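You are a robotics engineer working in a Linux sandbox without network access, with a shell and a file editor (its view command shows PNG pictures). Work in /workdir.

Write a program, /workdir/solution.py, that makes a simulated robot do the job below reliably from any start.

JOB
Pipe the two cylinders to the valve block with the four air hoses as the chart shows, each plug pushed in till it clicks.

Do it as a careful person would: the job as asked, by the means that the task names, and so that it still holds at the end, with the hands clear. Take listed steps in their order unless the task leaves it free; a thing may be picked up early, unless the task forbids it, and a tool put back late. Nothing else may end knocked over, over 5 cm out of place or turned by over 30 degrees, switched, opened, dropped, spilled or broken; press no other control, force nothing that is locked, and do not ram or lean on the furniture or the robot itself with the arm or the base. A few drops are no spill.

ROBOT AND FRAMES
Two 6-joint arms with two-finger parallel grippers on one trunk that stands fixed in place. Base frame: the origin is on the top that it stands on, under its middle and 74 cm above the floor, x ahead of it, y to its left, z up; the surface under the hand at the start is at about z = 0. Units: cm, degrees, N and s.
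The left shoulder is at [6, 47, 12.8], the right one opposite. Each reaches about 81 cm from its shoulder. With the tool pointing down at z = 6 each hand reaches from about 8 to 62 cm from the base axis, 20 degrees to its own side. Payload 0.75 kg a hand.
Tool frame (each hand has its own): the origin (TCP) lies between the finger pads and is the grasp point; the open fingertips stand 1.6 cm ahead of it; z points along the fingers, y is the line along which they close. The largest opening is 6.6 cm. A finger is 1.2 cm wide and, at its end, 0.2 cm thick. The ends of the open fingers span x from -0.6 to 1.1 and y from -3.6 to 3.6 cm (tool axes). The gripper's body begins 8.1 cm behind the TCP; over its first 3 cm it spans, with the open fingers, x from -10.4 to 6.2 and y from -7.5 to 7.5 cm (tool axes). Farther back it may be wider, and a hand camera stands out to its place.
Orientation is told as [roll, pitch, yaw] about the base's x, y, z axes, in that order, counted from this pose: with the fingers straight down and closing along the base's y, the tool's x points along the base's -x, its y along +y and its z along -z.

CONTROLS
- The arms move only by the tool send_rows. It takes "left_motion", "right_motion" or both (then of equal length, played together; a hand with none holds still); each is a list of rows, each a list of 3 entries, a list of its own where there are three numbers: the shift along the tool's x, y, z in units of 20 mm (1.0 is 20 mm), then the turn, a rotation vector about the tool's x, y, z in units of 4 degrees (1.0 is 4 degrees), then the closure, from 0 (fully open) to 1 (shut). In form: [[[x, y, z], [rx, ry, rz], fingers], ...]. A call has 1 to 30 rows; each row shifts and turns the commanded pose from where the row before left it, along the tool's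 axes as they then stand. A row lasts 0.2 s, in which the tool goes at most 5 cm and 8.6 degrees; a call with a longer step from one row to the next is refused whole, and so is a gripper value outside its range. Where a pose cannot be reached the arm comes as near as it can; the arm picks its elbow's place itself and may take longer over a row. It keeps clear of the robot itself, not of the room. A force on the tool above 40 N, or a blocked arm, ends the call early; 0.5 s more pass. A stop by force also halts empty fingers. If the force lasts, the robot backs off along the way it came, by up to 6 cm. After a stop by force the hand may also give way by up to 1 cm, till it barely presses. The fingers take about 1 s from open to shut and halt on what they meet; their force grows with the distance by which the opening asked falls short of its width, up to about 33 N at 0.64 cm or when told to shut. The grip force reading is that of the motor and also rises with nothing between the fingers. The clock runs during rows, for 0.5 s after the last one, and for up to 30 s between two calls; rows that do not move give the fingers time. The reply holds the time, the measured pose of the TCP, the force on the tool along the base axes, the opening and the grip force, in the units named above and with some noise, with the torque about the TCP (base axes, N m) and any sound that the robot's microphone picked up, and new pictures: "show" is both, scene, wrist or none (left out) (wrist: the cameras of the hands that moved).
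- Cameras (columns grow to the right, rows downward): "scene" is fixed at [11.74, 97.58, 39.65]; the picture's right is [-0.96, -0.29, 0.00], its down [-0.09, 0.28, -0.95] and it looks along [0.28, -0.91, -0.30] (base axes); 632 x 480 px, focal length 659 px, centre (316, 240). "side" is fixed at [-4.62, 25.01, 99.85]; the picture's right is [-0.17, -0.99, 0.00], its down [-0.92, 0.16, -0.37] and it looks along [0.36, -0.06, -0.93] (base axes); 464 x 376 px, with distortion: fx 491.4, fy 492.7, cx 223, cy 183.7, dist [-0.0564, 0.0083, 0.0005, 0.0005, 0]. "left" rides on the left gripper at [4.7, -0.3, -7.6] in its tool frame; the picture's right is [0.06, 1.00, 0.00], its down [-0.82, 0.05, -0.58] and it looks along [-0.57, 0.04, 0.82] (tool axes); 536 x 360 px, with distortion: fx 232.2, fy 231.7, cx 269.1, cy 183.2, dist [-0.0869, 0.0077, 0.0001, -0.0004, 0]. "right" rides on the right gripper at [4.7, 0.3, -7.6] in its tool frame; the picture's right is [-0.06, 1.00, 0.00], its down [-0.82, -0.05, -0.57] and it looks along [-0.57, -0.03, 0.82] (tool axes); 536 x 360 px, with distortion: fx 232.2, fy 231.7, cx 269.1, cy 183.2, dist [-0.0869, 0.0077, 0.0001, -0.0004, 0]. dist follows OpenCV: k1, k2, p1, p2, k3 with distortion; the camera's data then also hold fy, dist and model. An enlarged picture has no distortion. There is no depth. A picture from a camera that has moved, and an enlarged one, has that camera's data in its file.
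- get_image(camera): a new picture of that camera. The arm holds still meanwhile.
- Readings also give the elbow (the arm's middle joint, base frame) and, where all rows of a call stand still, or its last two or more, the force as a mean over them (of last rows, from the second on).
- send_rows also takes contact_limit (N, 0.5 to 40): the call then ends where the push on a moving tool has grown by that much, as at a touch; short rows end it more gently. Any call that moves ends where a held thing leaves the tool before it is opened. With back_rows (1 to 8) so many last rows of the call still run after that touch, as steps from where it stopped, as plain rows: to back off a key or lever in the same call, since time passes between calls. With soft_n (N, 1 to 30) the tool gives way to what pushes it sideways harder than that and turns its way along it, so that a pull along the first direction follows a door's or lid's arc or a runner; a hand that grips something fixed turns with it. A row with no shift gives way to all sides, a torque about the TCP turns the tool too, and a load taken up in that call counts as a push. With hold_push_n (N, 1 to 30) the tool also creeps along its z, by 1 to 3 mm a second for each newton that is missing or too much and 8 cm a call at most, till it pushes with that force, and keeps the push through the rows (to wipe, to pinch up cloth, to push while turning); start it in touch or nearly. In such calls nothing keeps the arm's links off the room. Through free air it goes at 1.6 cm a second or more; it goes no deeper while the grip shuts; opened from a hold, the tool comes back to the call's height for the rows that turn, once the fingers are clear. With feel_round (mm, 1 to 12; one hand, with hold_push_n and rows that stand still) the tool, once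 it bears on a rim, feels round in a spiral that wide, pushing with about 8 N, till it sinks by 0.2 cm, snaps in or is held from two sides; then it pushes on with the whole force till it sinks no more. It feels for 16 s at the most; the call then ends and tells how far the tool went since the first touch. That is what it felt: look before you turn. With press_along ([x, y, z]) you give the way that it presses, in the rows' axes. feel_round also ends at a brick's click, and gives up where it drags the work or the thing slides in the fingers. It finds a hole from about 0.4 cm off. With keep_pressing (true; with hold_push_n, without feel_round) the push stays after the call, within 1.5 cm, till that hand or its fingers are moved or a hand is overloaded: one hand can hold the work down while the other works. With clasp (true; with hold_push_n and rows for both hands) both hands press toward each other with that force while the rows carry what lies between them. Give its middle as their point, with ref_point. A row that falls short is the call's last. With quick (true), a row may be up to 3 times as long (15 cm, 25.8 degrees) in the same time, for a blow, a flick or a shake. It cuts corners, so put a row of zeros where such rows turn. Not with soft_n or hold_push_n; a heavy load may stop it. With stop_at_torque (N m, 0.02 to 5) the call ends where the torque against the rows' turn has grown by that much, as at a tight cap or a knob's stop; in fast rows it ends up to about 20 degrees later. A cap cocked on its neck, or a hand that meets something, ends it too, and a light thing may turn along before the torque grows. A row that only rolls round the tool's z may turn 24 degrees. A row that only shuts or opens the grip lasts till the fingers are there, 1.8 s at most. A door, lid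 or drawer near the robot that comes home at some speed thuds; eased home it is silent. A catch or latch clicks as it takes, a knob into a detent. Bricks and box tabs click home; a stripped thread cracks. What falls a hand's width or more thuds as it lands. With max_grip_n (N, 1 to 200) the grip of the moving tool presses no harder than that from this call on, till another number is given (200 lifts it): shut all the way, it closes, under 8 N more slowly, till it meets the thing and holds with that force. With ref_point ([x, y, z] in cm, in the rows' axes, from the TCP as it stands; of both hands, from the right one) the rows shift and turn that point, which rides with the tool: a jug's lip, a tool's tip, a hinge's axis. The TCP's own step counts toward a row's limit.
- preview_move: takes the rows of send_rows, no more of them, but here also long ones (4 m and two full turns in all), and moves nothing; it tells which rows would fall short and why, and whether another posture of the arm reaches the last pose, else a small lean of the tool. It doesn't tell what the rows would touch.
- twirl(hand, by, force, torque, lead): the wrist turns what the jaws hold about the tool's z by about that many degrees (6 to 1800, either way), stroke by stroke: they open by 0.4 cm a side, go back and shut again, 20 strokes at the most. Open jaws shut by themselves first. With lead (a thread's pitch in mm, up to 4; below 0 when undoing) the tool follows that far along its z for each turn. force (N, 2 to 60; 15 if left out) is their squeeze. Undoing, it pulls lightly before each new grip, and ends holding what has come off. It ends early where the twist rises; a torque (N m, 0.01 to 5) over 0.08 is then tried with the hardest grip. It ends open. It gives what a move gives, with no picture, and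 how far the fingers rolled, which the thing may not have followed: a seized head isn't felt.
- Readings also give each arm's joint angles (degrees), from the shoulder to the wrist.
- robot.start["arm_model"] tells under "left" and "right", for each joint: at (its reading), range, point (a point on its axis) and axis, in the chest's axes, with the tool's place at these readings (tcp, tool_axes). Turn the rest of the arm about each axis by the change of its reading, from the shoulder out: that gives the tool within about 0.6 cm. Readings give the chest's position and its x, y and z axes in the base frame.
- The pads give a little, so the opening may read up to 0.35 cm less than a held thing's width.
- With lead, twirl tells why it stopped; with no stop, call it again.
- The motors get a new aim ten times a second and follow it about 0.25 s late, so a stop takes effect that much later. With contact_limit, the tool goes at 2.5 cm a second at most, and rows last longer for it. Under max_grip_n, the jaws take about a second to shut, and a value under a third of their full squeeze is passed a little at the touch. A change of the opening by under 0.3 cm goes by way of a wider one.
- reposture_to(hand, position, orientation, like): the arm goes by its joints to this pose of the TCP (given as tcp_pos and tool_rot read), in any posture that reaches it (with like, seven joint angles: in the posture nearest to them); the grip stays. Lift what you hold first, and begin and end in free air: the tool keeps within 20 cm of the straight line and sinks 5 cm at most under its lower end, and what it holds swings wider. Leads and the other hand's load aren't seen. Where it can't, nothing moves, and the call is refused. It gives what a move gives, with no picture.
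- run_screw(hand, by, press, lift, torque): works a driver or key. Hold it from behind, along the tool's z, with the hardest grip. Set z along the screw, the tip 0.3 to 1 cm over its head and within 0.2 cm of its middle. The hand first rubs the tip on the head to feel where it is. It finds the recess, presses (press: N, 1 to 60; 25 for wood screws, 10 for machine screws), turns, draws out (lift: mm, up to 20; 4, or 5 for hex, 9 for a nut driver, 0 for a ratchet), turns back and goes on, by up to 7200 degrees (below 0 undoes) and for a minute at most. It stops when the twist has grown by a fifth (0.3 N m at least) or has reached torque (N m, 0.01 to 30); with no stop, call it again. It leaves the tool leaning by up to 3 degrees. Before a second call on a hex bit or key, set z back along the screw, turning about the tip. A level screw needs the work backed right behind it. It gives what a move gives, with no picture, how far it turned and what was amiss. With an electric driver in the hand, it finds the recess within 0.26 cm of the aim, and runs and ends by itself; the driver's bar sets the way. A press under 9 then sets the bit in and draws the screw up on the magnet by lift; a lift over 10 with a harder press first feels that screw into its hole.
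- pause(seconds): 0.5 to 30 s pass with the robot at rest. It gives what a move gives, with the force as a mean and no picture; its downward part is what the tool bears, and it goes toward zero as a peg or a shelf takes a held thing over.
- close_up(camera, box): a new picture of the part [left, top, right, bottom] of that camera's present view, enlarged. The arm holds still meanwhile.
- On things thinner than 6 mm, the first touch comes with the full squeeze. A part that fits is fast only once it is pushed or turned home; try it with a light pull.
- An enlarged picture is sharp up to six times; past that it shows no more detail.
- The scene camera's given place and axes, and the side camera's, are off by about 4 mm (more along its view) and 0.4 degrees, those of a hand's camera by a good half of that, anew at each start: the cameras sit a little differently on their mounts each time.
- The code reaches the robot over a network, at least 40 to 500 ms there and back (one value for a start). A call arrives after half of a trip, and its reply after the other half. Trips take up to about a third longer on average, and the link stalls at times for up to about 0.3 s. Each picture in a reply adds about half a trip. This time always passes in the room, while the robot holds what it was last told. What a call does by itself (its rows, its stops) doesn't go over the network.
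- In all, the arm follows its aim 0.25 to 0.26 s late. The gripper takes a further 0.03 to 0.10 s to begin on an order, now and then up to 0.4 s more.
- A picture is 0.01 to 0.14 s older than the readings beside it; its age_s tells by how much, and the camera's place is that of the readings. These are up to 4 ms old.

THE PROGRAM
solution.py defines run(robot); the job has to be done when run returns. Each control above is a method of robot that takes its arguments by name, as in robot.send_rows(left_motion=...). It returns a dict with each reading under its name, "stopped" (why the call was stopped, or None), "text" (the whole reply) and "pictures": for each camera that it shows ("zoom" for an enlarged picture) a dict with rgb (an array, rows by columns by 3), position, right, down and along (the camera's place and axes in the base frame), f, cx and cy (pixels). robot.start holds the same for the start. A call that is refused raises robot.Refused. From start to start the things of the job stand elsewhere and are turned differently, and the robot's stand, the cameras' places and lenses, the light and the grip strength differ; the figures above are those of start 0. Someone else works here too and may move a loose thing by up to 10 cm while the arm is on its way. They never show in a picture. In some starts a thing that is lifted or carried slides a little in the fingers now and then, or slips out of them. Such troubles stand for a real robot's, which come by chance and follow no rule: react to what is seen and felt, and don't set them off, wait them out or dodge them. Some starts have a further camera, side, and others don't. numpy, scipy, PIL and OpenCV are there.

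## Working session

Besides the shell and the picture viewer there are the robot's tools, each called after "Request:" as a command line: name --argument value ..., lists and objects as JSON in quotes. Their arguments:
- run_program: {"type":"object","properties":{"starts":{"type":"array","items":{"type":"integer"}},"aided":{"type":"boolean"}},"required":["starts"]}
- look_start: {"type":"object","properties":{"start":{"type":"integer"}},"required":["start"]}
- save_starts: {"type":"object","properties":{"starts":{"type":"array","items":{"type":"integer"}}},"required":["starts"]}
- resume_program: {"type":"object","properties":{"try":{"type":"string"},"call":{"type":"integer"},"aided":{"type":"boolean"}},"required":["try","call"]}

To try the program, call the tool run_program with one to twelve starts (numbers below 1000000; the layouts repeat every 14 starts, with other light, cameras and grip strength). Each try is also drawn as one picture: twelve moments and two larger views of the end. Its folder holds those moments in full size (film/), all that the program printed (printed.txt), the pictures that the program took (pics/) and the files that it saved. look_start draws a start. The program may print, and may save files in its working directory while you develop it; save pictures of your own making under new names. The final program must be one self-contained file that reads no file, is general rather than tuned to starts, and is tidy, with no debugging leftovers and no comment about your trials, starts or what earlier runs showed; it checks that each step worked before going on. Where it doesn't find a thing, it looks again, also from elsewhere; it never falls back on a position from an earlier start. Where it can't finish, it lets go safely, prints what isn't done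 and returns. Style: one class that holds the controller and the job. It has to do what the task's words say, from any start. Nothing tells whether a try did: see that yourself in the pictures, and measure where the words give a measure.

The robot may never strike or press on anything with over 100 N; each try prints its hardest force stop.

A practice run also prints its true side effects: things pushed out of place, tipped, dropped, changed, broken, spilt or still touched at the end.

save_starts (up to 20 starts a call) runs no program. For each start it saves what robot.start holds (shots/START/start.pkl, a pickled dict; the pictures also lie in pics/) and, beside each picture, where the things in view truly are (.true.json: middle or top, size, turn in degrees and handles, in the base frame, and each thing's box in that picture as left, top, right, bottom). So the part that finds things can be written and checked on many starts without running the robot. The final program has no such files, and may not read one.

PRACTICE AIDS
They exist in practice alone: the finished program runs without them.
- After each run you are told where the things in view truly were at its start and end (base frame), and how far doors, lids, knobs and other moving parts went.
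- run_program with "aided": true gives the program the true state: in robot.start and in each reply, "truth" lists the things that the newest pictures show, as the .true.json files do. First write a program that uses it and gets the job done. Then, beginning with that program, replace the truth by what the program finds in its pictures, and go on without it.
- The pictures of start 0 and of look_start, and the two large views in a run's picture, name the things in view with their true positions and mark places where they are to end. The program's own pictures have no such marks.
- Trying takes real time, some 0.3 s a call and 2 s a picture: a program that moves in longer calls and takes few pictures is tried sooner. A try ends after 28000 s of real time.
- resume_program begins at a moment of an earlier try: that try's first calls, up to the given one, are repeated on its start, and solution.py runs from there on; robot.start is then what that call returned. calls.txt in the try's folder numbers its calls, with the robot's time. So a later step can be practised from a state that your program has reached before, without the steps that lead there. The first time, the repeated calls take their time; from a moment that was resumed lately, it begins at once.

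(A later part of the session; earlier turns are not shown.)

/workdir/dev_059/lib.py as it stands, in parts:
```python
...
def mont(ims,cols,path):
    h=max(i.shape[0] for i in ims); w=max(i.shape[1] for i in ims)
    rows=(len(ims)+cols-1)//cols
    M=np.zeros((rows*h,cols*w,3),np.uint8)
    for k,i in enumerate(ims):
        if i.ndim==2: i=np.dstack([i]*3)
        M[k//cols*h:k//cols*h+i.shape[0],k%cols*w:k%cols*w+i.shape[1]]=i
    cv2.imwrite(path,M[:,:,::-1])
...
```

Request:
run_program --starts '[148,149,150,151,152,153,154,155,156,157,158,159]'

```text
start 148: the program ran to its end; ended at 530 s after 390 calls; force stops 0; side effects: none; picture: runs/060_start148/film.png
truly, at the start (base frame, cm): blue air hose middle [41.9, 23.6, 0.3]; blue hose plug middle [42.3, 44.6, 0.6], turned 179.0 degrees; blue hose plug middle [41.7, 2.7, 0.6], turned -1.0 degrees; yellow air hose middle [35.5, 15.7, 0.3]; yellow hose plug middle [35.1, 36.7, 0.6], turned 1.0 degrees; yellow hose plug middle [35.7, -5.2, 0.6], turned -179.0 degrees; red air hose middle [46.6, 8.8, 0.3]; red hose plug middle [45.2, 29.8, 0.6], turned 4.0 degrees; red hose plug middle [47.8, -12.1, 0.6], turned -177.0 degrees; black air hose middle [40.3, 10.1, 0.3]; black hose plug middle [40.0, 31.0, 0.7], turned -179.0 degrees; black hose plug middle [40.7, -10.9, 0.7], turned 1.0 degrees; plug-in relay middle [31.8, -22.8, 2.0], turned -90.0 degrees; red fuse middle [25.8, -22.8, 1.9], turned -90.0 degrees; terminal plug middle [19.8, -26.0, 1.7], turned -90.0 degrees; plug-in relay middle [31.8, -27.6, 2.0], turned -90.0 degrees
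truly, at the end (base frame, cm): blue air hose middle [31.7, 21.9, 8.7]; blue hose plug middle [23.3, 20.4, 5.8], turned -34.0 degrees; blue hose plug middle [28.9, 31.6, 5.9], turned 45.0 degrees; yellow air hose middle [22.1, 3.1, 7.8]; yellow hose plug middle [23.2, 16.8, 5.8], turned -20.0 degrees; yellow hose plug middle [22.5, -1.5, 5.8], turned 96.0 degrees; red air hose middle [19.2, 18.3, 7.9]; red hose plug middle [22.5, 31.5, 5.8], turned -124.0 degrees; red hose plug middle [23.3, 13.2, 5.8], turned 159.0 degrees; black air hose middle [32.5, 3.6, 11.1]; black hose plug middle [28.8, -1.5, 5.9], turned -37.0 degrees; black hose plug middle [23.3, 9.6, 5.8], turned 112.0 degrees; power converter middle [25.8, -37.2, 1.8], turned -90.0 degrees; logic card middle [25.8, -32.4, 2.3], turned -90.0 degrees; plug-in relay middle [31.8, -37.2, 2.0], turned -90.0 degrees; terminal plug middle [19.8, -34.0, 1.7], turned -90.0 degrees
At 113 s: another hose was taken along

start 149: the program ran to its end; ended at 561 s after 441 calls; force stops 0; side effects: none; picture: runs/060_start149/film.png
truly, at the start (base frame, cm): blue air hose middle [51.1, 8.7, 0.3]; blue hose plug middle [48.7, 29.5, 0.6], turned -173.0 degrees; blue hose plug middle [53.6, -12.1, 0.6], turned 6.0 degrees; yellow air hose middle [39.6, 23.5, 0.3]; yellow hose plug middle [37.3, 44.3, 0.6], turned 6.0 degrees; yellow hose plug middle [41.6, 2.6, 0.6], turned -174.0 degrees; red air hose middle [47.7, 21.9, 0.3]; red hose plug middle [44.8, 42.7, 0.6], turned -171.0 degrees; red hose plug middle [49.1, 1.0, 0.6], turned -1.0 degrees; black air hose middle [47.2, 11.2, 0.3]; black hose plug middle [44.4, 32.0, 0.7], turned -173.0 degrees; black hose plug middle [49.9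, -9.6, 0.7], turned 8.0 degrees; red fuse middle [30.8, -22.8, 1.9], turned -90.0 degrees; plug-in relay middle [36.8, -22.8, 2.0], turned -90.0 degrees; terminal plug middle [24.8, -26.0, 1.7], turned -90.0 degrees; yellow fuse middle [30.8, -27.6, 1.9], turned -90.0 degrees
truly, at the end (base frame, cm): blue air hose middle [36.9, 21.9, 9.0]; blue hose plug middle [28.3, 20.4, 5.8], turned -33.0 degrees; blue hose plug middle [34.0, 31.5, 6.0], turned 45.0 degrees; yellow air hose middle [25.9, 3.4, 8.7]; yellow hose plug middle [28.3, 16.8, 5.8], turned -16.0 degrees; yellow hose plug middle [27.5, -1.5, 5.8], turned 122.0 degrees; red air hose middle [24.1, 18.2, 8.2]; red hose plug middle [27.5, 31.5, 5.8], turned -102.0 degrees; red hose plug middle [28.2, 13.2, 5.8], turned 142.0 degrees; black air hose middle [37.6, 4.2, 10.8]; black hose plug middle [33.9, -1.5, 5.8], turned -36.0 degrees; black hose plug middle [28.3, 9.6, 5.8], turned 121.0 degrees; terminal plug middle [24.8, -34.0, 1.7], turned -90.0 degrees; power converter middle [30.8, -37.2, 1.8], turned -90.0 degrees; logic card middle [30.8, -32.4, 2.3], turned -90.0 degrees; plug-in relay middle [36.8, -37.2, 2.0], turned -90.0 degrees
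At 220 s: another hose was taken along

start 150: the program ran to its end; ended at 3529 s after 2163 calls; force stops 0; side effects: al yellow hose a on the floor; al yellow hose b on the floor; picture: runs/060_start150/film.png
truly, at the start (base frame, cm): blue air hose middle [47.8, 4.8, 0.3]; blue hose plug middle [48.0, 25.8, 0.6], turned 179.0 degrees; blue hose plug middle [47.9, -16.2, 0.6], turned 0.0 degrees; yellow air hose middle [42.2, 22.7, 0.3]; yellow hose plug middle [47.0, 43.0, 0.6], turned -11.0 degrees; yellow hose plug middle [39.3, 2.1, 0.6], turned -178.0 degrees; red air hose middle [52.8, 20.4, 0.4]; red hose plug middle [55.3, 41.1, 0.7], turned 176.0 degrees; red hose plug middle [50.8, -0.3, 0.7], turned -4.0 degrees; black air hose middle [42.8, 23.5, 0.3]; black hose plug middle [41.9, 44.5, 0.6], turned 180.0 degrees; black hose plug middle [44.3, 2.7, 0.6], turned -4.0 degrees; red fuse middle [30.8, -22.8, 1.9], turned -90.0 degrees; plug-in relay middle [36.8, -22.8, 2.0], turned -90.0 degrees; terminal plug middle [24.8, -26.0, 1.7], turned -90.0 degrees; yellow fuse middle [30.8, -27.6, 1.9], turned -90.0 degrees
truly, at the end (base frame, cm): blue air hose middle [36.8, 22.0, 8.6]; blue hose plug middle [28.3, 20.4, 5.8], turned -26.0 degrees; blue hose plug middle [33.9, 31.5, 5.8], turned 29.0 degrees; yellow air hose middle [52.6, 66.7, -73.6]; yellow hose plug middle [47.5, 48.7, -73.3], turned -37.0 degrees; yellow hose plug middle [43.0, 82.3, -73.3], turned -126.0 degrees; red air hose middle [30.5, 22.3, 8.3]; red hose plug middle [27.5, 31.5, 5.8], turned 90.0 degrees; red hose plug middle [28.3, 13.2, 5.8], turned -45.0 degrees; black air hose middle [37.6, 4.4, 11.0]; black hose plug middle [33.9, -1.5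, 5.8], turned -27.0 degrees; black hose plug middle [28.3, 9.6, 5.8], turned 122.0 degrees; terminal plug middle [24.8, -34.0, 1.7], turned -90.0 degrees; power converter middle [30.8, -37.2, 1.8], turned -90.0 degrees; logic card middle [30.8, -32.4, 2.3], turned -90.0 degrees; plug-in relay middle [36.8, -37.2, 2.0], turned -90.0 degrees
was found within reach
At 618 s: no yellow plug was found within reach
At 668 s: no yellow plug was found within reach
At 718 s: no yellow plug was found within reach
At 767 s: no yellow plug was found within reach
At 817 s: no yellow plug was found within reach
At 866 s: no yellow plug was found within reach
At 915 s: no yellow plug was found within reach
At 965 s: no yellow plug was found within reach
At 1320 s: no yellow plug was found within reach
At 1370 s: no yellow plug was found within reach
At 1419 s: no yellow plug was found within reach
At 1469 s: no yellow plug was found within reach
At 1518 s: no yellow plug was found within reach
At 1568 s: no yellow plug was found within reach
At 1618 s: no yellow plug was found within reach
At 1667 s: no yellow plug was found within reach
At 1716 s: no yellow plug was found within reach
At 1766 s: no yellow plug was found within reach
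At 1815 s: no yellow plug was found within reach
At 1865 s: no yellow plug was found within reach
At 1914 s: no yellow plug was found within reach
At 1964 s: no yellow plug was found within reach
At 2072 s: no yellow plug was found within reach
At 2121 s: no yellow plug was found within reach
At 2170 s: no yellow plug was found within reach
At 2220 s: no yellow plug was found within reach
At 2270 s: no yellow plug was found within reach
At 2319 s: no yellow plug was found within reach
At 2368 s: no yellow plug was found within reach
At 2418 s: no yellow plug was found within reach
At 2467 s: no yellow plug was found within reach
At 2516 s: no yellow plug was found within reach
At 2566 s: no yellow plug was found within reach
At 2616 s: no yellow plug was found within reach
At 2665 s: no yellow plug was found within reach
At 2714 s: no yellow plug was found within reach
At 2822 s: no yellow plug was found within reach
At 2872 s: no yellow plug was found within reach
At 2921 s: no yellow plug was found within reach
At 2971 s: no yellow plug was found within reach
At 3020 s: no yellow plug was found within reach
At 3070 s: no yellow plug was found within reach
At 3119 s: no yellow plug was found within reach
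At 3169 s: no yellow plug was found within reach
At 3218 s: no yellow plug was found within reach
At 3268 s: no yellow plug was found within reach
At 3317 s: no yellow plug was found within reach
At 3367 s: no yellow plug was found within reach
At 3416 s: no yellow plug was found within reach
At 3466 s: no yellow plug was found within reach
Not done: the plugs for LIFT UP, 2

start 151: the program ran to its end; ended at 554 s after 430 calls; force stops 0; side effects: none; picture: runs/060_start151/film.png
truly, at the start (base frame, cm): blue air hose middle [44.1, 6.8, 0.3]; blue hose plug middle [43.0, 27.7, 0.6], turned -177.0 degrees; blue hose plug middle [45.4, -14.2, 0.6], turned 3.0 degrees; yellow air hose middle [35.5, 14.9, 1.4]; yellow hose plug middle [31.8, 34.9, 1.9], turned -104.0 degrees; yellow hose plug middle [36.7, -5.9, 0.6], turned 0.0 degrees; red air hose middle [47.7, 21.4, 0.4]; red hose plug middle [50.2, 42.1, 0.7], turned -16.0 degrees; red hose plug middle [45.5, 0.7, 0.7], turned 173.0 degrees; black air hose middle [38.0, 23.2, 0.3]; black hose plug middle [36.0, 44.1, 0.6], turned -171.0 degrees; black hose plug middle [40.0, 2.3, 0.6], turned 5.0 degrees; plug-in relay middle [31.8, -22.8, 2.0], turned -90.0 degrees; red fuse middle [25.8, -22.8, 1.9], turned -90.0 degrees; plug-in relay middle [31.8, -27.6, 2.0], turned -90.0 degrees; air line chart middle [58.2, 15.0, 13.3], turned -90.0 degrees
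truly, at the end (base frame, cm): blue air hose middle [31.4, 21.9, 7.8]; blue hose plug middle [23.3, 20.4, 5.8], turned -37.0 degrees; blue hose plug middle [28.9, 31.5, 5.8], turned 37.0 degrees; yellow air hose middle [21.3, 3.1, 8.0]; yellow hose plug middle [23.3, 16.8, 5.8], turned -104.0 degrees; yellow hose plug middle [22.5, -1.5, 5.8], turned 156.0 degrees; red air hose middle [19.7, 22.2, 8.3]; red hose plug middle [22.5, 31.5, 5.8], turned 71.0 degrees; red hose plug middle [23.3, 13.2, 5.8], turned -1.0 degrees; black air hose middle [32.8, 4.5, 10.6]; black hose plug middle [28.9, -1.5, 5.8], turned -23.0 degrees; black hose plug middle [23.3, 9.6, 5.8], turned 121.0 degrees; power converter middle [25.8, -37.2, 1.8], turned -90.0 degrees; plug-in relay middle [31.8, -37.2, 2.0], turned -90.0 degrees; logic card middle [25.8, -32.4, 2.3], turned -90.0 degrees; terminal plug middle [19.8, -34.0, 1.7], turned -90.0 degrees
At 485 s: another hose was taken along

start 152: the program ran to its end; ended at 437 s after 322 calls; force stops 0; side effects: none; picture: runs/060_start152/film.png
truly, at the start (base frame, cm): blue air hose middle [38.4, 15.0, 0.3]; blue hose plug middle [38.5, 36.0, 0.6], turned 180.0 degrees; blue hose plug middle [38.5, -6.0, 0.6], turned 0.0 degrees; yellow air hose middle [29.7, 7.4, 0.3]; yellow hose plug middle [30.9, 28.3, 0.6], turned -4.0 degrees; yellow hose plug middle [28.3, -13.6, 0.6], turned 176.0 degrees; red air hose middle [41.8, 15.0, 0.3]; red hose plug middle [41.7, 36.0, 0.6], turned 0.0 degrees; red hose plug middle [41.7, -6.0, 0.6], turned 180.0 degrees; black air hose middle [34.4, 21.0, 0.3]; black hose plug middle [32.5, 41.9, 0.7], turned -175.0 degrees; black hose plug middle [36.4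, 0.1, 0.7], turned 5.0 degrees; plug-in relay middle [26.8, -22.8, 2.0], turned -90.0 degrees; air line chart middle [53.2, 15.0, 13.3], turned -90.0 degrees; red fuse middle [20.8, -22.8, 1.9], turned -90.0 degrees; plug-in relay middle [26.8, -27.6, 2.0], turned -90.0 degrees
truly, at the end (base frame, cm): blue air hose middle [26.8, 22.2, 10.6]; blue hose plug middle [18.3, 20.4, 5.8], turned -19.0 degrees; blue hose plug middle [23.9, 31.5, 5.8], turned 12.0 degrees; yellow air hose middle [14.9, 4.9, 12.9]; yellow hose plug middle [18.3, 16.8, 5.8], turned -19.0 degrees; yellow hose plug middle [17.5, -1.6, 5.9], turned 25.0 degrees; red air hose middle [23.0, 23.2, 13.3]; red hose plug middle [17.5, 31.5, 5.8], turned 31.0 degrees; red hose plug middle [18.3, 13.2, 5.8], turned 146.0 degrees; black air hose middle [26.8, 3.2, 6.1]; black hose plug middle [23.9, -1.5, 5.8], turned -31.0 degrees; black hose plug middle [18.3, 9.6, 5.8], turned 88.0 degrees; plug-in relay middle [26.8, -37.2, 2.0], turned -90.0 degrees; power converter middle [20.8, -37.2, 1.8], turned -90.0 degrees; plug-in relay middle [26.8, -32.4, 2.0], turned -90.0 degrees; logic card middle [20.8, -32.4, 2.3], turned -90.0 degrees

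start 153: the program ran to its end; ended at 648 s after 481 calls; force stops 0; side effects: none; picture: runs/060_start153/film.png
truly, at the start (base frame, cm): blue air hose middle [43.4, 15.0, 0.3]; blue hose plug middle [43.2, 35.9, 0.6], turned -175.0 degrees; blue hose plug middle [43.5, -6.0, 0.6], turned 1.0 degrees; yellow air hose middle [36.5, 13.3, 0.3]; yellow hose plug middle [36.3, 34.2, 0.6], turned 0.0 degrees; yellow hose plug middle [36.6, -7.7, 0.6], turned -180.0 degrees; red air hose middle [41.1, 26.9, 0.4]; red hose plug middle [40.8, 47.7, 0.6], turned -172.0 degrees; red hose plug middle [41.0, 6.2, 0.6], turned 7.0 degrees; black air hose middle [40.0, 15.0, 0.3]; black hose plug middle [40.0, 36.0, 0.7], turned -180.0 degrees; black hose plug middle [40.0, -6.0, 0.7], turned 1.0 degrees; plug-in relay middle [31.8, -22.8, 2.0], turned -90.0 degrees; red fuse middle [25.8, -22.8, 1.9], turned -90.0 degrees; plug-in relay middle [31.8, -27.6, 2.0], turned -90.0 degrees; yellow fuse middle [25.8, -27.6, 1.9], turned -90.0 degrees
truly, at the end (base frame, cm): blue air hose middle [31.5, 21.9, 8.7]; blue hose plug middle [23.2, 20.4, 5.9], turned -20.0 degrees; blue hose plug middle [28.9, 31.5, 5.8], turned 22.0 degrees; yellow air hose middle [28.3, 5.1, 9.6]; yellow hose plug middle [23.2, 16.8, 5.9], turned -19.0 degrees; yellow hose plug middle [22.5, -1.5, 5.8], turned 94.0 degrees; red air hose middle [19.3, 18.3, 7.9]; red hose plug middle [22.5, 31.5, 5.8], turned -109.0 degrees; red hose plug middle [23.3, 13.2, 5.8], turned 138.0 degrees; black air hose middle [32.2, 1.6, 9.1]; black hose plug middle [28.8, -1.5, 5.9], turned -25.0 degrees; black hose plug middle [23.3, 9.5, 5.9], turned 126.0 degrees; power converter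 middle [25.8, -37.2, 1.8], turned -90.0 degrees; logic card middle [25.8, -32.4, 2.3], turned -90.0 degrees; plug-in relay middle [31.8, -37.2, 2.0], turned -90.0 degrees; terminal plug middle [19.8, -34.0, 1.7], turned -90.0 degrees
At 315 s: another hose was taken along
At 449 s: another hose was taken along

start 154: the program ran to its end; ended at 561 s after 451 calls; force stops 0; side effects: none; picture: runs/060_start154/film.png
truly, at the start (base frame, cm): blue air hose middle [42.7, 6.4, 0.3]; blue hose plug middle [43.2, 27.4, 0.6], turned 179.0 degrees; blue hose plug middle [42.2, -14.6, 0.6], turned 0.0 degrees; yellow air hose middle [38.1, 21.1, 0.3]; yellow hose plug middle [39.2, 42.0, 0.6], turned -4.0 degrees; yellow hose plug middle [36.8, 0.2, 0.6], turned 177.0 degrees; red air hose middle [48.9, 21.5, 0.4]; red hose plug middle [51.7, 42.2, 0.7], turned -12.0 degrees; red hose plug middle [46.3, 0.8, 0.6], turned 175.0 degrees; black air hose middle [41.3, 12.6, 0.5]; black hose plug middle [40.8, 33.6, 0.6], turned -180.0 degrees; black hose plug middle [45.4, -7.7, 0.6], turned 19.0 degrees; plug-in relay middle [31.8, -22.8, 2.0], turned -90.0 degrees; red fuse middle [25.8, -22.8, 1.9], turned -90.0 degrees; terminal plug middle [19.8, -26.0, 1.7], turned -90.0 degrees; plug-in relay middle [31.8, -27.6, 2.0], turned -90.0 degrees
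truly, at the end (base frame, cm): blue air hose middle [31.7, 21.8, 9.6]; blue hose plug middle [23.3, 20.4, 5.9], turned -33.0 degrees; blue hose plug middle [28.9, 31.5, 5.8], turned 33.0 degrees; yellow air hose middle [21.2, 3.2, 7.7]; yellow hose plug middle [23.3, 16.8, 5.8], turned -21.0 degrees; yellow hose plug middle [22.5, -1.5, 5.8], turned 83.0 degrees; red air hose middle [22.3, 19.0, 9.5]; red hose plug middle [22.5, 31.5, 5.8], turned -83.0 degrees; red hose plug middle [23.3, 13.2, 5.8], turned 56.0 degrees; black air hose middle [32.5, 3.7, 10.9]; black hose plug middle [28.9, -1.5, 5.8], turned 11.0 degrees; black hose plug middle [23.3, 9.6, 5.8], turned 71.0 degrees; power converter middle [25.8, -37.2, 1.8], turned -90.0 degrees; plug-in relay middle [31.8, -37.2, 2.0], turned -90.0 degrees; logic card middle [25.8, -32.4, 2.3], turned -90.0 degrees; terminal plug middle [19.8, -34.0, 1.7], turned -90.0 degrees

start 155: the program ran to its end; ended at 623 s after 479 calls; force stops 0; side effects: none; picture: runs/060_start155/film.png
truly, at the start (base frame, cm): blue air hose middle [36.3, 7.5, 0.4]; blue hose plug middle [35.4, 28.4, 0.6], turned 0.0 degrees; blue hose plug middle [36.6, -13.5, 0.6], turned 180.0 degrees; yellow air hose middle [32.0, 5.7, 0.3]; yellow hose plug middle [31.3, 26.7, 0.6], turned 2.0 degrees; yellow hose plug middle [32.4, -15.3, 0.6], turned -179.0 degrees; red air hose middle [41.6, 14.4, 0.3]; red hose plug middle [41.7, 35.4, 0.6], turned 0.0 degrees; red hose plug middle [41.4, -6.5, 0.6], turned 180.0 degrees; black air hose middle [37.3, 21.3, 0.3]; black hose plug middle [40.5, 41.7, 0.7], turned 179.0 degrees; black hose plug middle [33.6, 0.9, 0.7], turned 178.0 degrees; leaflet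 middle [52.2, -63.0, 13.3], turned -90.0 degrees; main board middle [38.8, -30.0, 2.5], turned -90.0 degrees; relay unit chassis middle [25.3, -56.0, 4.1], turned -90.0 degrees; plug-in relay middle [26.8, -27.6, 2.0], turned -90.0 degrees
truly, at the end (base frame, cm): blue air hose middle [25.9, 21.4, 9.6]; blue hose plug middle [18.3, 20.4, 5.8], turned 175.0 degrees; blue hose plug middle [23.9, 31.5, 5.8], turned 171.0 degrees; yellow air hose middle [14.7, 5.2, 11.8]; yellow hose plug middle [18.3, 16.8, 5.8], turned -17.0 degrees; yellow hose plug middle [17.5, -1.5, 5.8], turned 26.0 degrees; red air hose middle [23.1, 19.9, 9.5]; red hose plug middle [17.5, 31.5, 5.8], turned 38.0 degrees; red hose plug middle [18.3, 13.2, 5.8], turned 159.0 degrees; black air hose middle [26.4, 2.3, 6.1]; black hose plug middle [23.9, -1.5, 5.8], turned -65.0 degrees; black hose plug middle [18.3, 9.6, 5.8], turned 92.0 degrees; plug-in relay middle [26.8, -37.2, 2.0], turned -90.0 degrees; power converter middle [20.8, -37.2, 1.8], turned -90.0 degrees; plug-in relay middle [26.8, -32.4, 2.0], turned -90.0 degrees; logic card middle [20.8, -32.4, 2.3], turned -90.0 degrees
At 246 s: another hose was taken along
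At 274 s: another hose was taken along

start 156: the program ran to its end; ended at 489 s after 358 calls; force stops 0; side effects: none; picture: runs/060_start156/film.png
truly, at the start (base frame, cm): blue air hose middle [51.5, 8.7, 0.4]; blue hose plug middle [48.3, 29.4, 0.6], turned -167.0 degrees; blue hose plug middle [53.8, -12.1, 0.6], turned 7.0 degrees; yellow air hose middle [40.9, 7.4, 0.3]; yellow hose plug middle [41.3, 28.4, 0.6], turned -1.0 degrees; yellow hose plug middle [40.4, -13.6, 0.6], turned 179.0 degrees; red air hose middle [50.7, 19.4, 0.3]; red hose plug middle [50.1, 40.1, 0.6], turned 6.0 degrees; red hose plug middle [50.6, -1.4, 0.6], turned -171.0 degrees; black air hose middle [43.9, 20.4, 0.3]; black hose plug middle [43.7, 41.4, 0.7], turned -179.0 degrees; black hose plug middle [44.2, -0.6, 0.7], turned 1.0 degrees; red fuse middle [30.8, -22.8, 1.9], turned -90.0 degrees; plug-in relay middle [36.8, -22.8, 2.0], turned -90.0 degrees; terminal plug middle [24.8, -26.0, 1.7], turned -90.0 degrees; yellow fuse middle [30.8, -27.6, 1.9], turned -90.0 degrees
truly, at the end (base frame, cm): blue air hose middle [36.9, 22.1, 9.3]; blue hose plug middle [28.3, 20.4, 5.8], turned -14.0 degrees; blue hose plug middle [33.9, 31.5, 5.8], turned 41.0 degrees; yellow air hose middle [25.9, 3.9, 9.2]; yellow hose plug middle [28.2, 16.8, 5.9], turned -14.0 degrees; yellow hose plug middle [27.5, -1.5, 5.8], turned 141.0 degrees; red air hose middle [24.8, 18.4, 7.9]; red hose plug middle [27.5, 31.5, 5.9], turned -104.0 degrees; red hose plug middle [28.3, 13.2, 5.8], turned 167.0 degrees; black air hose middle [37.9, 4.1, 10.0]; black hose plug middle [34.0, -1.6, 5.9], turned -27.0 degrees; black hose plug middle [28.3,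 9.6, 5.8], turned 105.0 degrees; terminal plug middle [24.8, -34.0, 1.7], turned -90.0 degrees; power converter middle [30.8, -37.2, 1.8], turned -90.0 degrees; logic card middle [30.8, -32.4, 2.3], turned -90.0 degrees; plug-in relay middle [36.8, -37.2, 2.0], turned -90.0 degrees

start 157: the program ran to its end; ended at 548 s after 335 calls; force stops 0; side effects: none; picture: runs/060_start157/film.png
truly, at the start (base frame, cm): blue air hose middle [45.2, 23.9, 0.3]; blue hose plug middle [48.9, 44.6, 0.6], turned 170.0 degrees; blue hose plug middle [41.8, 3.2, 0.6], turned -9.0 degrees; yellow air hose middle [36.4, 24.7, 0.3]; yellow hose plug middle [35.2, 45.6, 0.6], turned 3.0 degrees; yellow hose plug middle [37.3, 3.7, 0.6], turned -177.0 degrees; red air hose middle [44.5, 9.0, 0.4]; red hose plug middle [43.8, 30.0, 0.7], turned -159.0 degrees; red hose plug middle [43.7, -11.9, 0.6], turned -4.0 degrees; black air hose middle [41.8, 16.9, 0.3]; black hose plug middle [43.4, 37.8, 0.7], turned 175.0 degrees; black hose plug middle [40.4, -4.1, 0.7], turned -3.0 degrees; plug-in relay middle [31.8, -37.2, 2.0], turned -90.0 degrees; relay unit chassis middle [30.3, -56.0, 4.1], turned -90.0 degrees; plug-in relay middle [31.8, -32.4, 2.0], turned -90.0 degrees; power converter middle [25.8, -37.2, 1.8], turned -90.0 degrees
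truly, at the end (base frame, cm): blue air hose middle [32.2, 22.4, 9.4]; blue hose plug middle [23.3, 20.4, 5.8], turned -35.0 degrees; blue hose plug middle [28.9, 31.5, 5.8], turned 67.0 degrees; yellow air hose middle [19.0, 4.5, 9.4]; yellow hose plug middle [23.3, 16.8, 5.8], turned -17.0 degrees; yellow hose plug middle [22.5, -1.5, 5.8], turned 81.0 degrees; red air hose middle [20.0, 18.6, 7.4]; red hose plug middle [22.5, 31.5, 5.8], turned 24.0 degrees; red hose plug middle [23.3, 13.2, 5.8], turned 7.0 degrees; black air hose middle [32.7, 4.0, 10.2]; black hose plug middle [28.9, -1.5, 5.8], turned -26.0 degrees; black hose plug middle [23.3, 9.6, 5.8], turned 91.0 degrees; power converter middle [25.8, -37.2, 1.8], turned -90.0 degrees; plug-in relay middle [31.8, -37.2, 2.0], turned -90.0 degrees; logic card middle [25.8, -32.4, 2.3], turned -90.0 degrees; terminal plug middle [19.8, -34.0, 1.7], turned -90.0 degrees

start 158: the program ran to its end; ended at 673 s after 464 calls; force stops 0; side effects: none; picture: runs/060_start158/film.png
truly, at the start (base frame, cm): blue air hose middle [41.7, 24.6, 0.5]; blue hose plug middle [38.7, 45.0, 0.7], turned 14.0 degrees; blue hose plug middle [38.8, 4.2, 0.7], turned 168.0 degrees; yellow air hose middle [39.7, 7.8, 0.4]; yellow hose plug middle [34.8, 27.7, 0.6], turned 25.0 degrees; yellow hose plug middle [40.5, -13.1, 0.6], turned -179.0 degrees; red air hose middle [47.7, 21.3, 0.4]; red hose plug middle [50.6, 42.0, 0.7], turned 176.0 degrees; red hose plug middle [45.5, 0.6, 0.6], turned -5.0 degrees; black air hose middle [38.0, 13.6, 0.4]; black hose plug middle [46.9, 32.2, 0.7], turned 147.0 degrees; black hose plug middle [36.0, -6.7, 0.6], turned 7.0 degrees; plug-in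 relay middle [31.8, -37.2, 2.0], turned -90.0 degrees; relay unit chassis middle [30.3, -56.0, 4.1], turned -90.0 degrees; plug-in relay middle [31.8, -32.4, 2.0], turned -90.0 degrees; power converter middle [25.8, -37.2, 1.8], turned -90.0 degrees
truly, at the end (base frame, cm): blue air hose middle [31.2, 22.0, 11.3]; blue hose plug middle [23.4, 20.3, 5.9], turned 125.0 degrees; blue hose plug middle [28.9, 31.5, 5.8], turned -124.0 degrees; yellow air hose middle [27.8, 5.1, 9.3]; yellow hose plug middle [23.3, 16.8, 5.8], turned 146.0 degrees; yellow hose plug middle [22.5, -1.5, 5.8], turned -85.0 degrees; red air hose middle [18.0, 19.4, 8.6]; red hose plug middle [22.4, 31.4, 5.9], turned 93.0 degrees; red hose plug middle [23.3, 13.2, 5.8], turned -11.0 degrees; black air hose middle [32.0, 2.1, 8.1]; black hose plug middle [28.9, -1.5, 5.8], turned -104.0 degrees; black hose plug middle [23.3, 9.6, 5.8], turned 179.0 degrees; power converter middle [25.8, -37.2, 1.8], turned -90.0 degrees; logic card middle [25.8, -32.4, 2.3], turned -90.0 degrees; plug-in relay middle [31.8, -37.2, 2.0], turned -90.0 degrees; terminal plug middle [19.8, -34.0, 1.7], turned -90.0 degrees

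start 159: the program ran to its end; ended at 1273 s after 893 calls; force stops 0; side effects: none; picture: runs/060_start159/film.png
truly, at the start (base frame, cm): blue air hose middle [47.0, 8.8, 0.4]; blue hose plug middle [42.5, 29.0, 0.6], turned -158.0 degrees; blue hose plug middle [52.3, -11.0, 0.7], turned 14.0 degrees; yellow air hose middle [36.9, 22.0, 0.3]; yellow hose plug middle [37.1, 43.0, 0.6], turned -1.0 degrees; yellow hose plug middle [36.5, 1.0, 0.6], turned 179.0 degrees; red air hose middle [46.2, 20.1, 0.3]; red hose plug middle [45.8, 41.0, 0.6], turned 2.0 degrees; red hose plug middle [46.4, -0.9, 0.6], turned -179.0 degrees; black air hose middle [40.4, 20.5, 0.3]; black hose plug middle [40.6, 41.4, 0.7], turned 179.0 degrees; black hose plug middle [40.1, -0.5, 0.7], turned -1.0 degrees; plug-in relay middle [31.8, -37.2, 2.0], turned -90.0 degrees; relay unit chassis middle [30.3, -56.0, 4.1], turned -90.0 degrees; plug-in relay middle [31.8, -32.4, 2.0], turned -90.0 degrees; power converter middle [25.8, -37.2, 1.8], turned -90.0 degrees
truly, at the end (base frame, cm): blue air hose middle [26.7, 21.5, 9.0]; blue hose plug middle [23.3, 20.4, 5.8], turned -158.0 degrees; blue hose plug middle [28.9, 31.5, 5.9], turned 51.0 degrees; yellow air hose middle [20.3, 3.7, 8.5]; yellow hose plug middle [23.3, 16.7, 5.9], turned -30.0 degrees; yellow hose plug middle [22.5, -1.5, 5.8], turned 91.0 degrees; red air hose middle [21.8, 17.7, 8.6]; red hose plug middle [22.5, 31.5, 5.8], turned -117.0 degrees; red hose plug middle [23.3, 13.2, 5.8], turned 121.0 degrees; black air hose middle [32.7, 4.1, 10.5]; black hose plug middle [28.8, -1.5, 5.9], turned -26.0 degrees; black hose plug middle [23.3, 9.6, 5.8], turned 103.0 degrees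; power converter middle [25.8, -37.2, 1.8], turned -90.0 degrees; logic card middle [25.8, -32.4, 2.3], turned -90.0 degrees; plug-in relay middle [31.8, -37.2, 2.0], turned -90.0 degrees; terminal plug middle [19.8, -34.0, 1.7], turned -90.0 degrees
At 208 s: another hose was taken along
At 752 s: the plug has slipped in the fingers
At 809 s: the plug has slipped in the fingers
At 1178 s: the plug did not click into 3
```

```bash
cd /workdir/dev; head -12 ../runs/060_start150/printed.txt; ls ../runs/060_start150/film; b=$(awk '$2>300{print $1;exit}' ../runs/060_start150/calls.txt); python - <<'E'
import sys,glob,cv2,os,numpy as np
from lib import mont
r='/workdir/runs/060_start150'
calls=[l.split() for l in open(r+'/calls.txt') if l[0].isdigit()]
pc=[int(c[0]) for c in calls if c[3] in('get_image','close_up')]
fs=sorted((f for f in glob.glob(r+'/pics/*.png') if not os.path.basename(f).startswith('000')),key=lambda f:int(os.path.basename(f).split('_')[0]))
print(len(pc),len(fs),[os.path.basename(f) for f in fs[:5]+fs[-3:]]);ims=[]
for c,f in zip(pc,fs):
    if 24<=c and float(calls[c-1][1])<300:
        im=cv2.resize(cv2.imread(f),(402,270))[...,::-1];im=np.clip((im/255.)**.75*255,0,255).astype(np.uint8).copy()
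        cv2.putText(im,f'{c} {calls[c-1][1]}s',(3,15),0,.5,(255,0,255),2);ims.append(im)
print(len(ims));mont(ims[:30],5,'/workdir/v/a.png')
E
```

```text
At 321 s: no yellow plug was found within reach
At 370 s: no yellow plug was found within reach
At 420 s: no yellow plug was found within reach
At 469 s: no yellow plug was found within reach
At 519 s: no yellow plug was found within reach
At 569 s: no yellow plug was found within reach
At 618 s: no yellow plug was found within reach
At 668 s: no yellow plug was found within reach
At 718 s: no yellow plug was found within reach
At 767 s: no yellow plug was found within reach
At 817 s: no yellow plug was found within reach
At 866 s: no yellow plug was found within reach
00_0s.png
01_80s.png
02_171s.png
03_331s.png
04_647s.png
05_884s.png
06_1208s.png
07_1651s.png
08_2254s.png
09_2638s.png
10_3086s.png
11_3529s.png
879 879 ['004_left.png', '006_left.png', '008_left.png', '011_left.png', '013_left.png', '2237_zoom.png', '2239_zoom.png', '2241_zoom.png']
35
```

View /workdir/runs/060_start150/film.png

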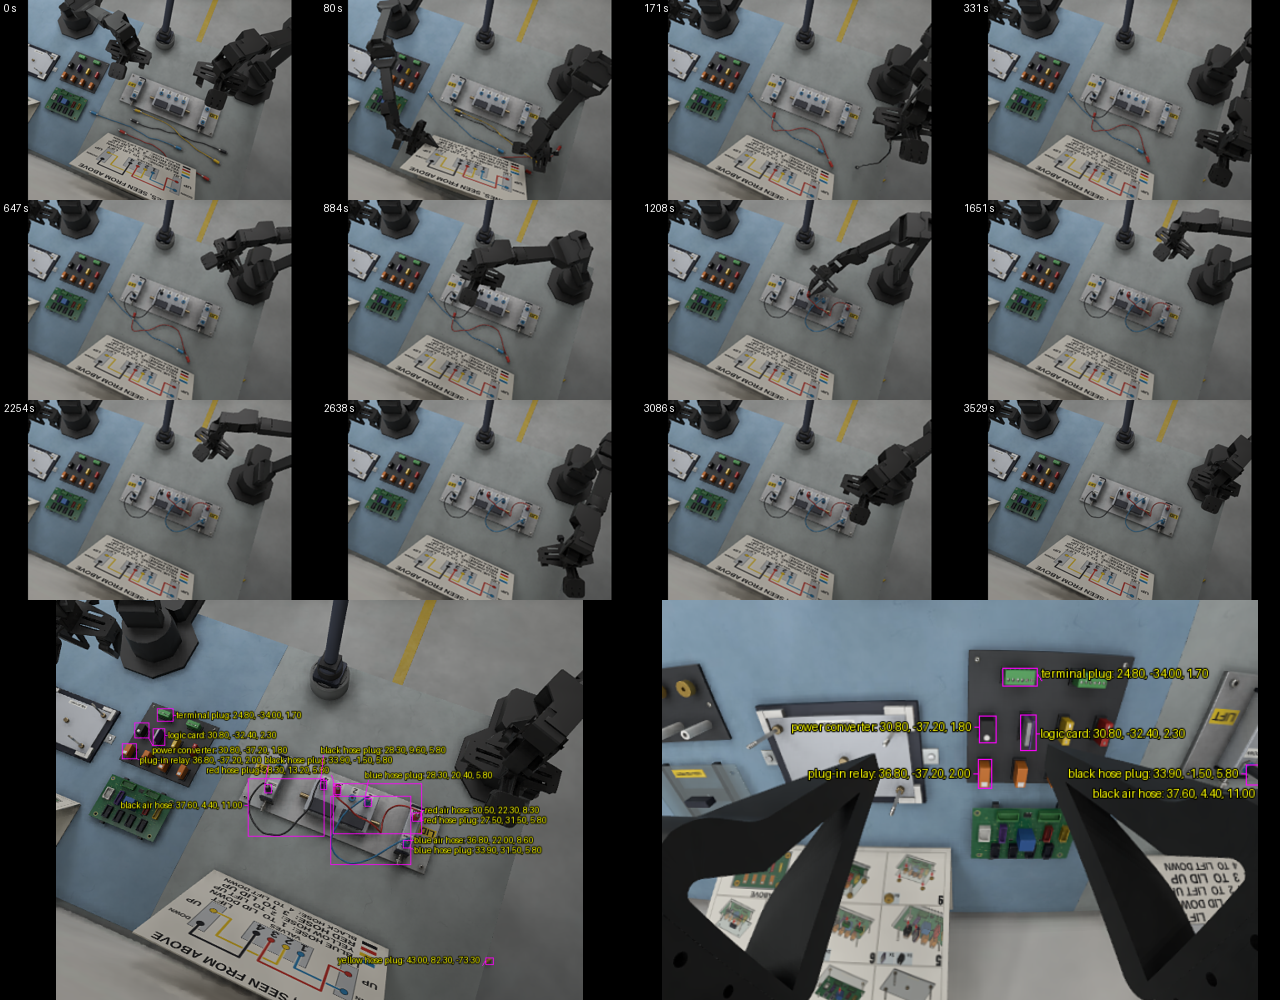

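View /workdir/v/a.png

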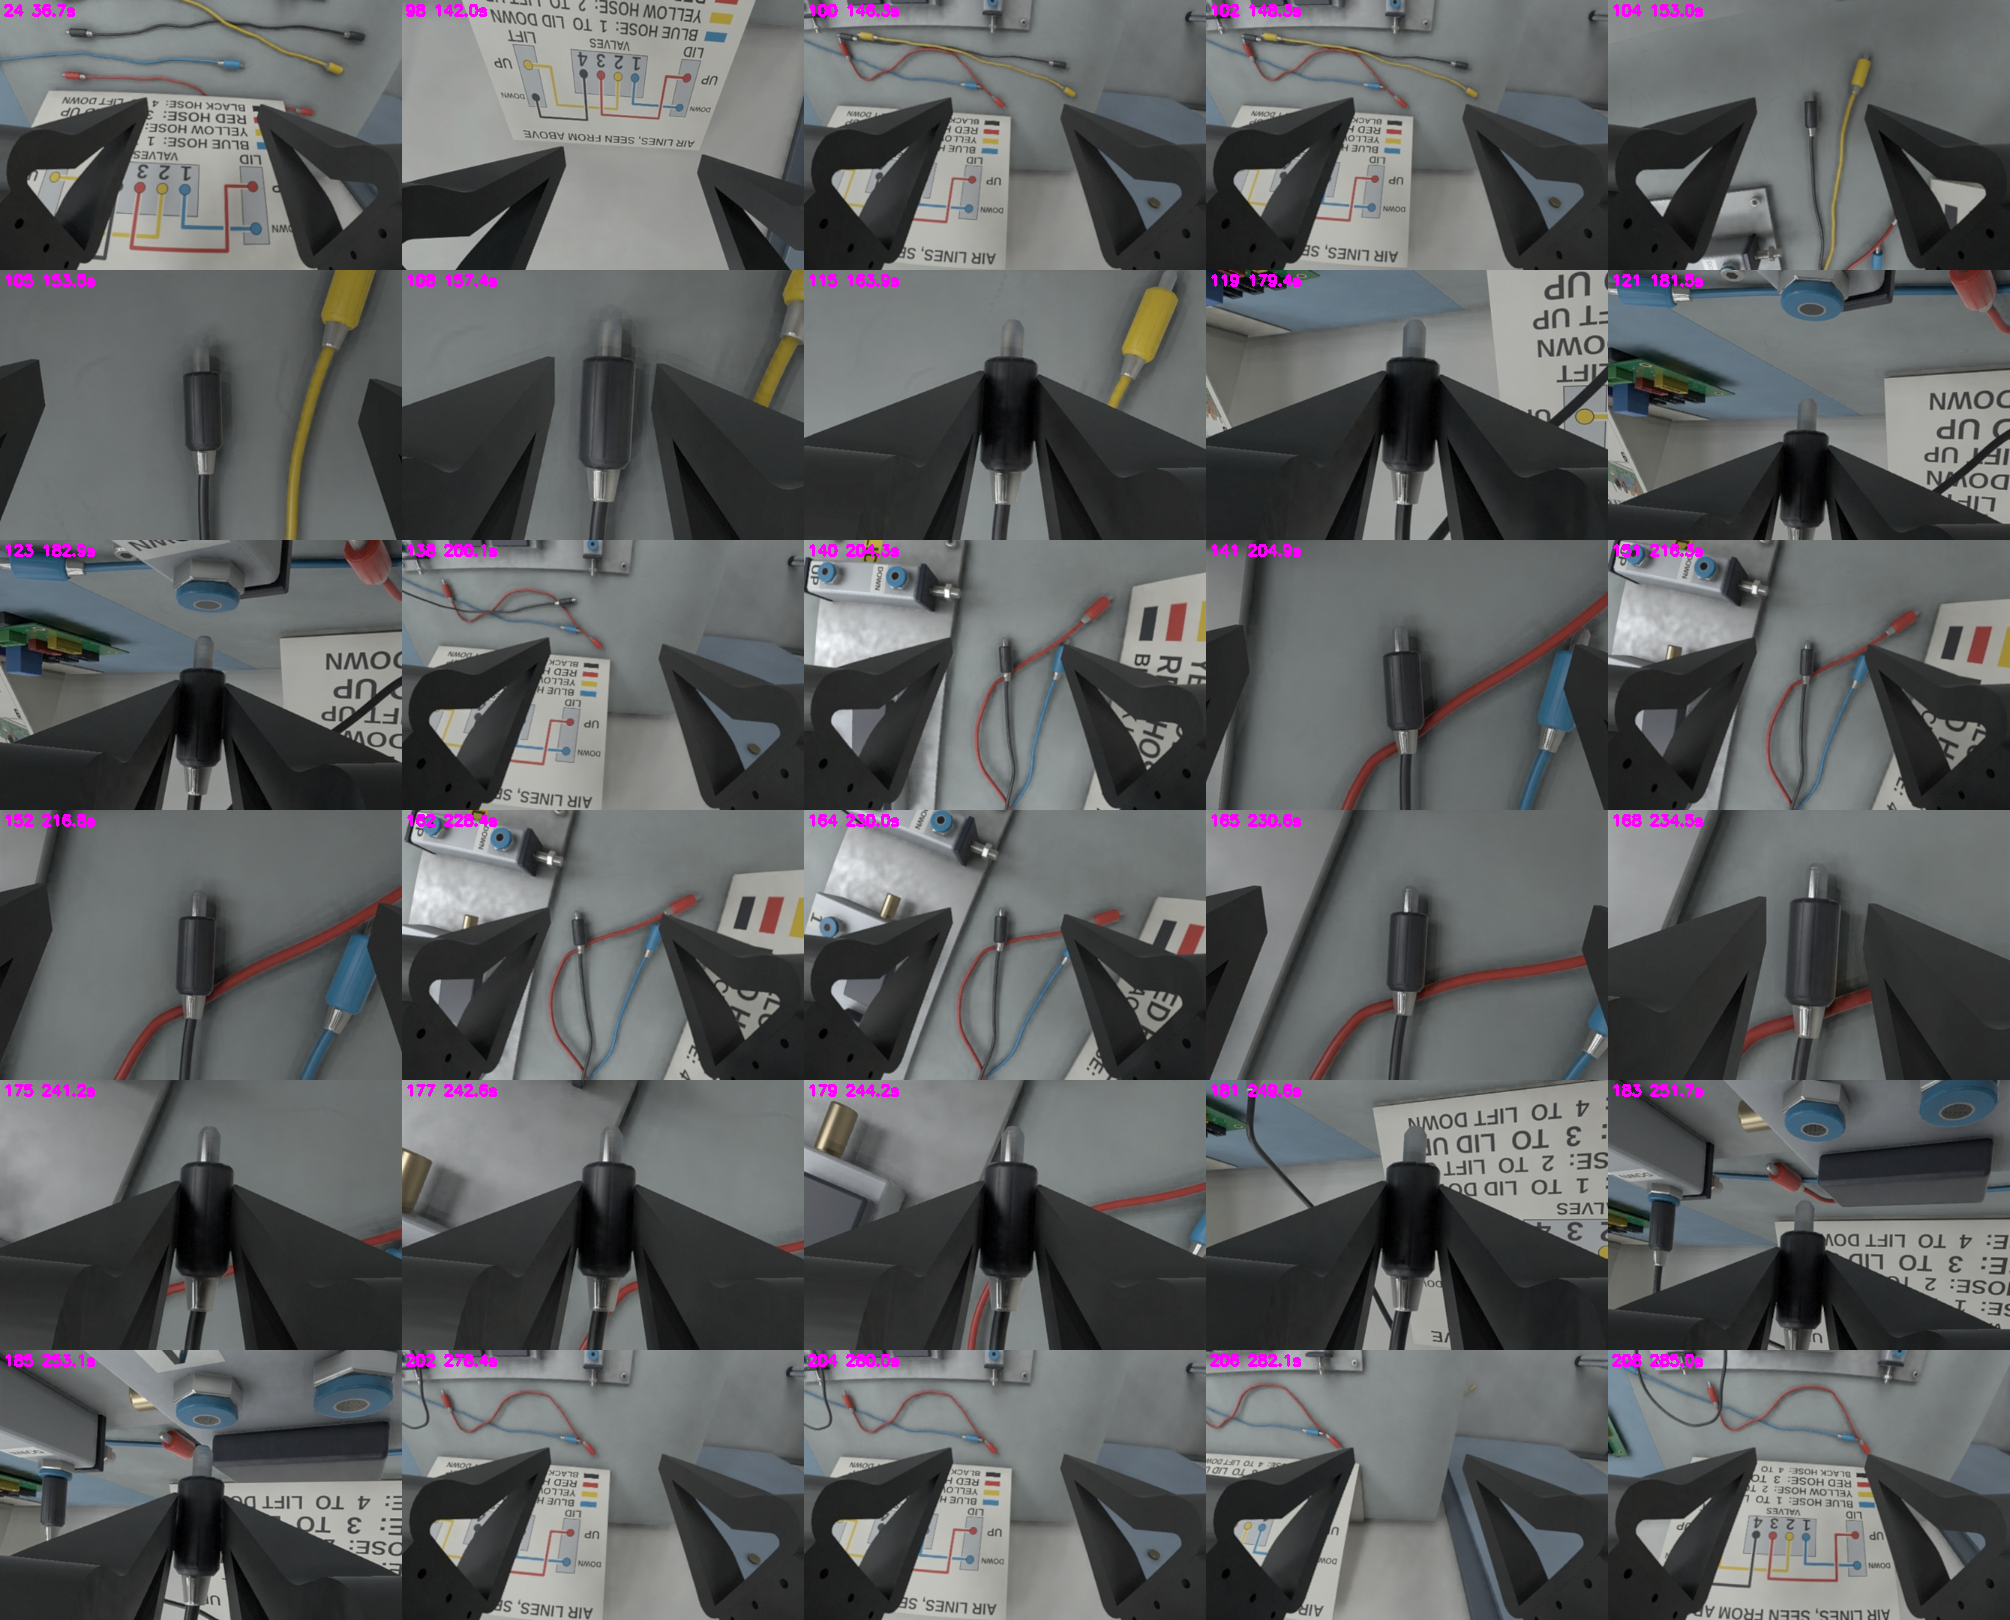

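```bash
cd /workdir; awk '$2>135 && $2<185' runs/060_start150/calls.txt | tr '\n' ';'; echo; for r in 057_start108 057_start122 057_start130 057_start116; do echo $r; awk '/RESULT 4 /{f=1} f&&/> plug/{print; n++} n>1{exit}' runs/$r/trace.txt; done; python - <<'E'
import glob,re,numpy as np
# leftmost sighted plugs in dev runs
R=[]
for f in sorted(glob.glob('/workdir/runs/0[45]*/trace.txt')):
    m=[(float(x[2]),float(x[1])) for x in re.findall(r'> plug (\S+) \[\s*(\S+)\s+(\S+)',open(f).read()) if float(x[0])>.9]
    if m: R.append((max(m),f[14:27],int(f.split('start')[1].split('/')[0])%14))
print(len(R));[print(r) for r in sorted(R)[::-1][:25]]
E
```

```text
95 135.7 s send_rows;96 136.6 s send_rows;97 141.8 s send_rows;98 142.0 s close_up;99 146.1 s send_rows;100 146.3 s get_image;101 148.2 s send_rows;102 148.3 s get_image;103 152.8 s send_rows;104 153.0 s get_image;105 153.5 s close_up;106 155.5 s send_rows;107 157.2 s send_rows;108 157.4 s close_up;109 158.7 s send_rows;110 159.6 s send_rows;111 160.5 s send_rows;112 161.3 s send_rows;113 162.4 s send_rows;114 163.7 s send_rows;115 163.9 s close_up;116 171.0 s send_rows;117 173.3 s send_rows;118 179.2 s send_rows;119 179.4 s close_up;120 181.3 s send_rows;121 181.5 s close_up;122 182.7 s send_rows;123 182.9 s close_up;124 184.2 s send_rows;
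057_start108
    > plug 1.09 [16.22 30.    0.65] 88 0 (0.0, True)
    > plug 1.07 [ 10.93 -11.67   0.65] -104 0 (1.2, True)
057_start122
    > plug 1.13 [16.44 29.8   0.65] 80 0 (0.0, True)
    > plug 1.1 [ 10.34 -11.34   1.45] -96 0 (0.9, True)
057_start130
    > plug 1.12 [16.21 15.08  0.65] 96 0 (0.0, True)
    > plug 1.06 [17.3  25.51  0.65] 80 0 (0.0, True)
057_start116
    > plug 1.12 [12.73 13.78  0.65] 104 0 (0.0, True)
    > plug 1.09 [19.45 23.56  0.65] 64 0 (0.0, True)
72
((40.77, -10.04), '040_start29/t', 1)
((40.11, 12.95), '057_start130/', 4)
((38.84, 17.18), '042_start61/t', 5)
((37.5, 24.21), '055_start113/', 1)
((36.93, 16.74), '041_start47/t', 5)
((36.66, 11.87), '057_start116/', 4)
((36.27, 25.11), '055_start132/', 6)
((36.14, 28.84), '056_start113/', 1)
((36.07, 8.85), '049_start60/t', 4)
((36.02, 16.66), '042_start55/t', 13)
((35.94, 29.21), '056_start48/t', 6)
((35.69, 28.68), '055_start57/t', 1)
((35.39, 17.35), '049_start69/t', 13)
((35.13, 29.08), '041_start43/t', 1)
((35.07, 11.56), '040_start28/t', 0)
((35.07, 9.82), '042_start46/t', 4)
((34.8, 28.55), '056_start110/', 12)
((34.3, 17.55), '041_start52/t', 10)
((34.28, 14.0), '040_start25/t', 11)
((34.18, 29.92), '056_start132/', 6)
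((34.0, 18.73), '049_start108/', 10)
((33.89, 26.77), '055_start26/t', 12)
((33.84, 12.29), '056_start124/', 12)
((33.36, 30.33), '055_start127/', 1)
((33.34, 30.65), '056_start104/', 6)
```

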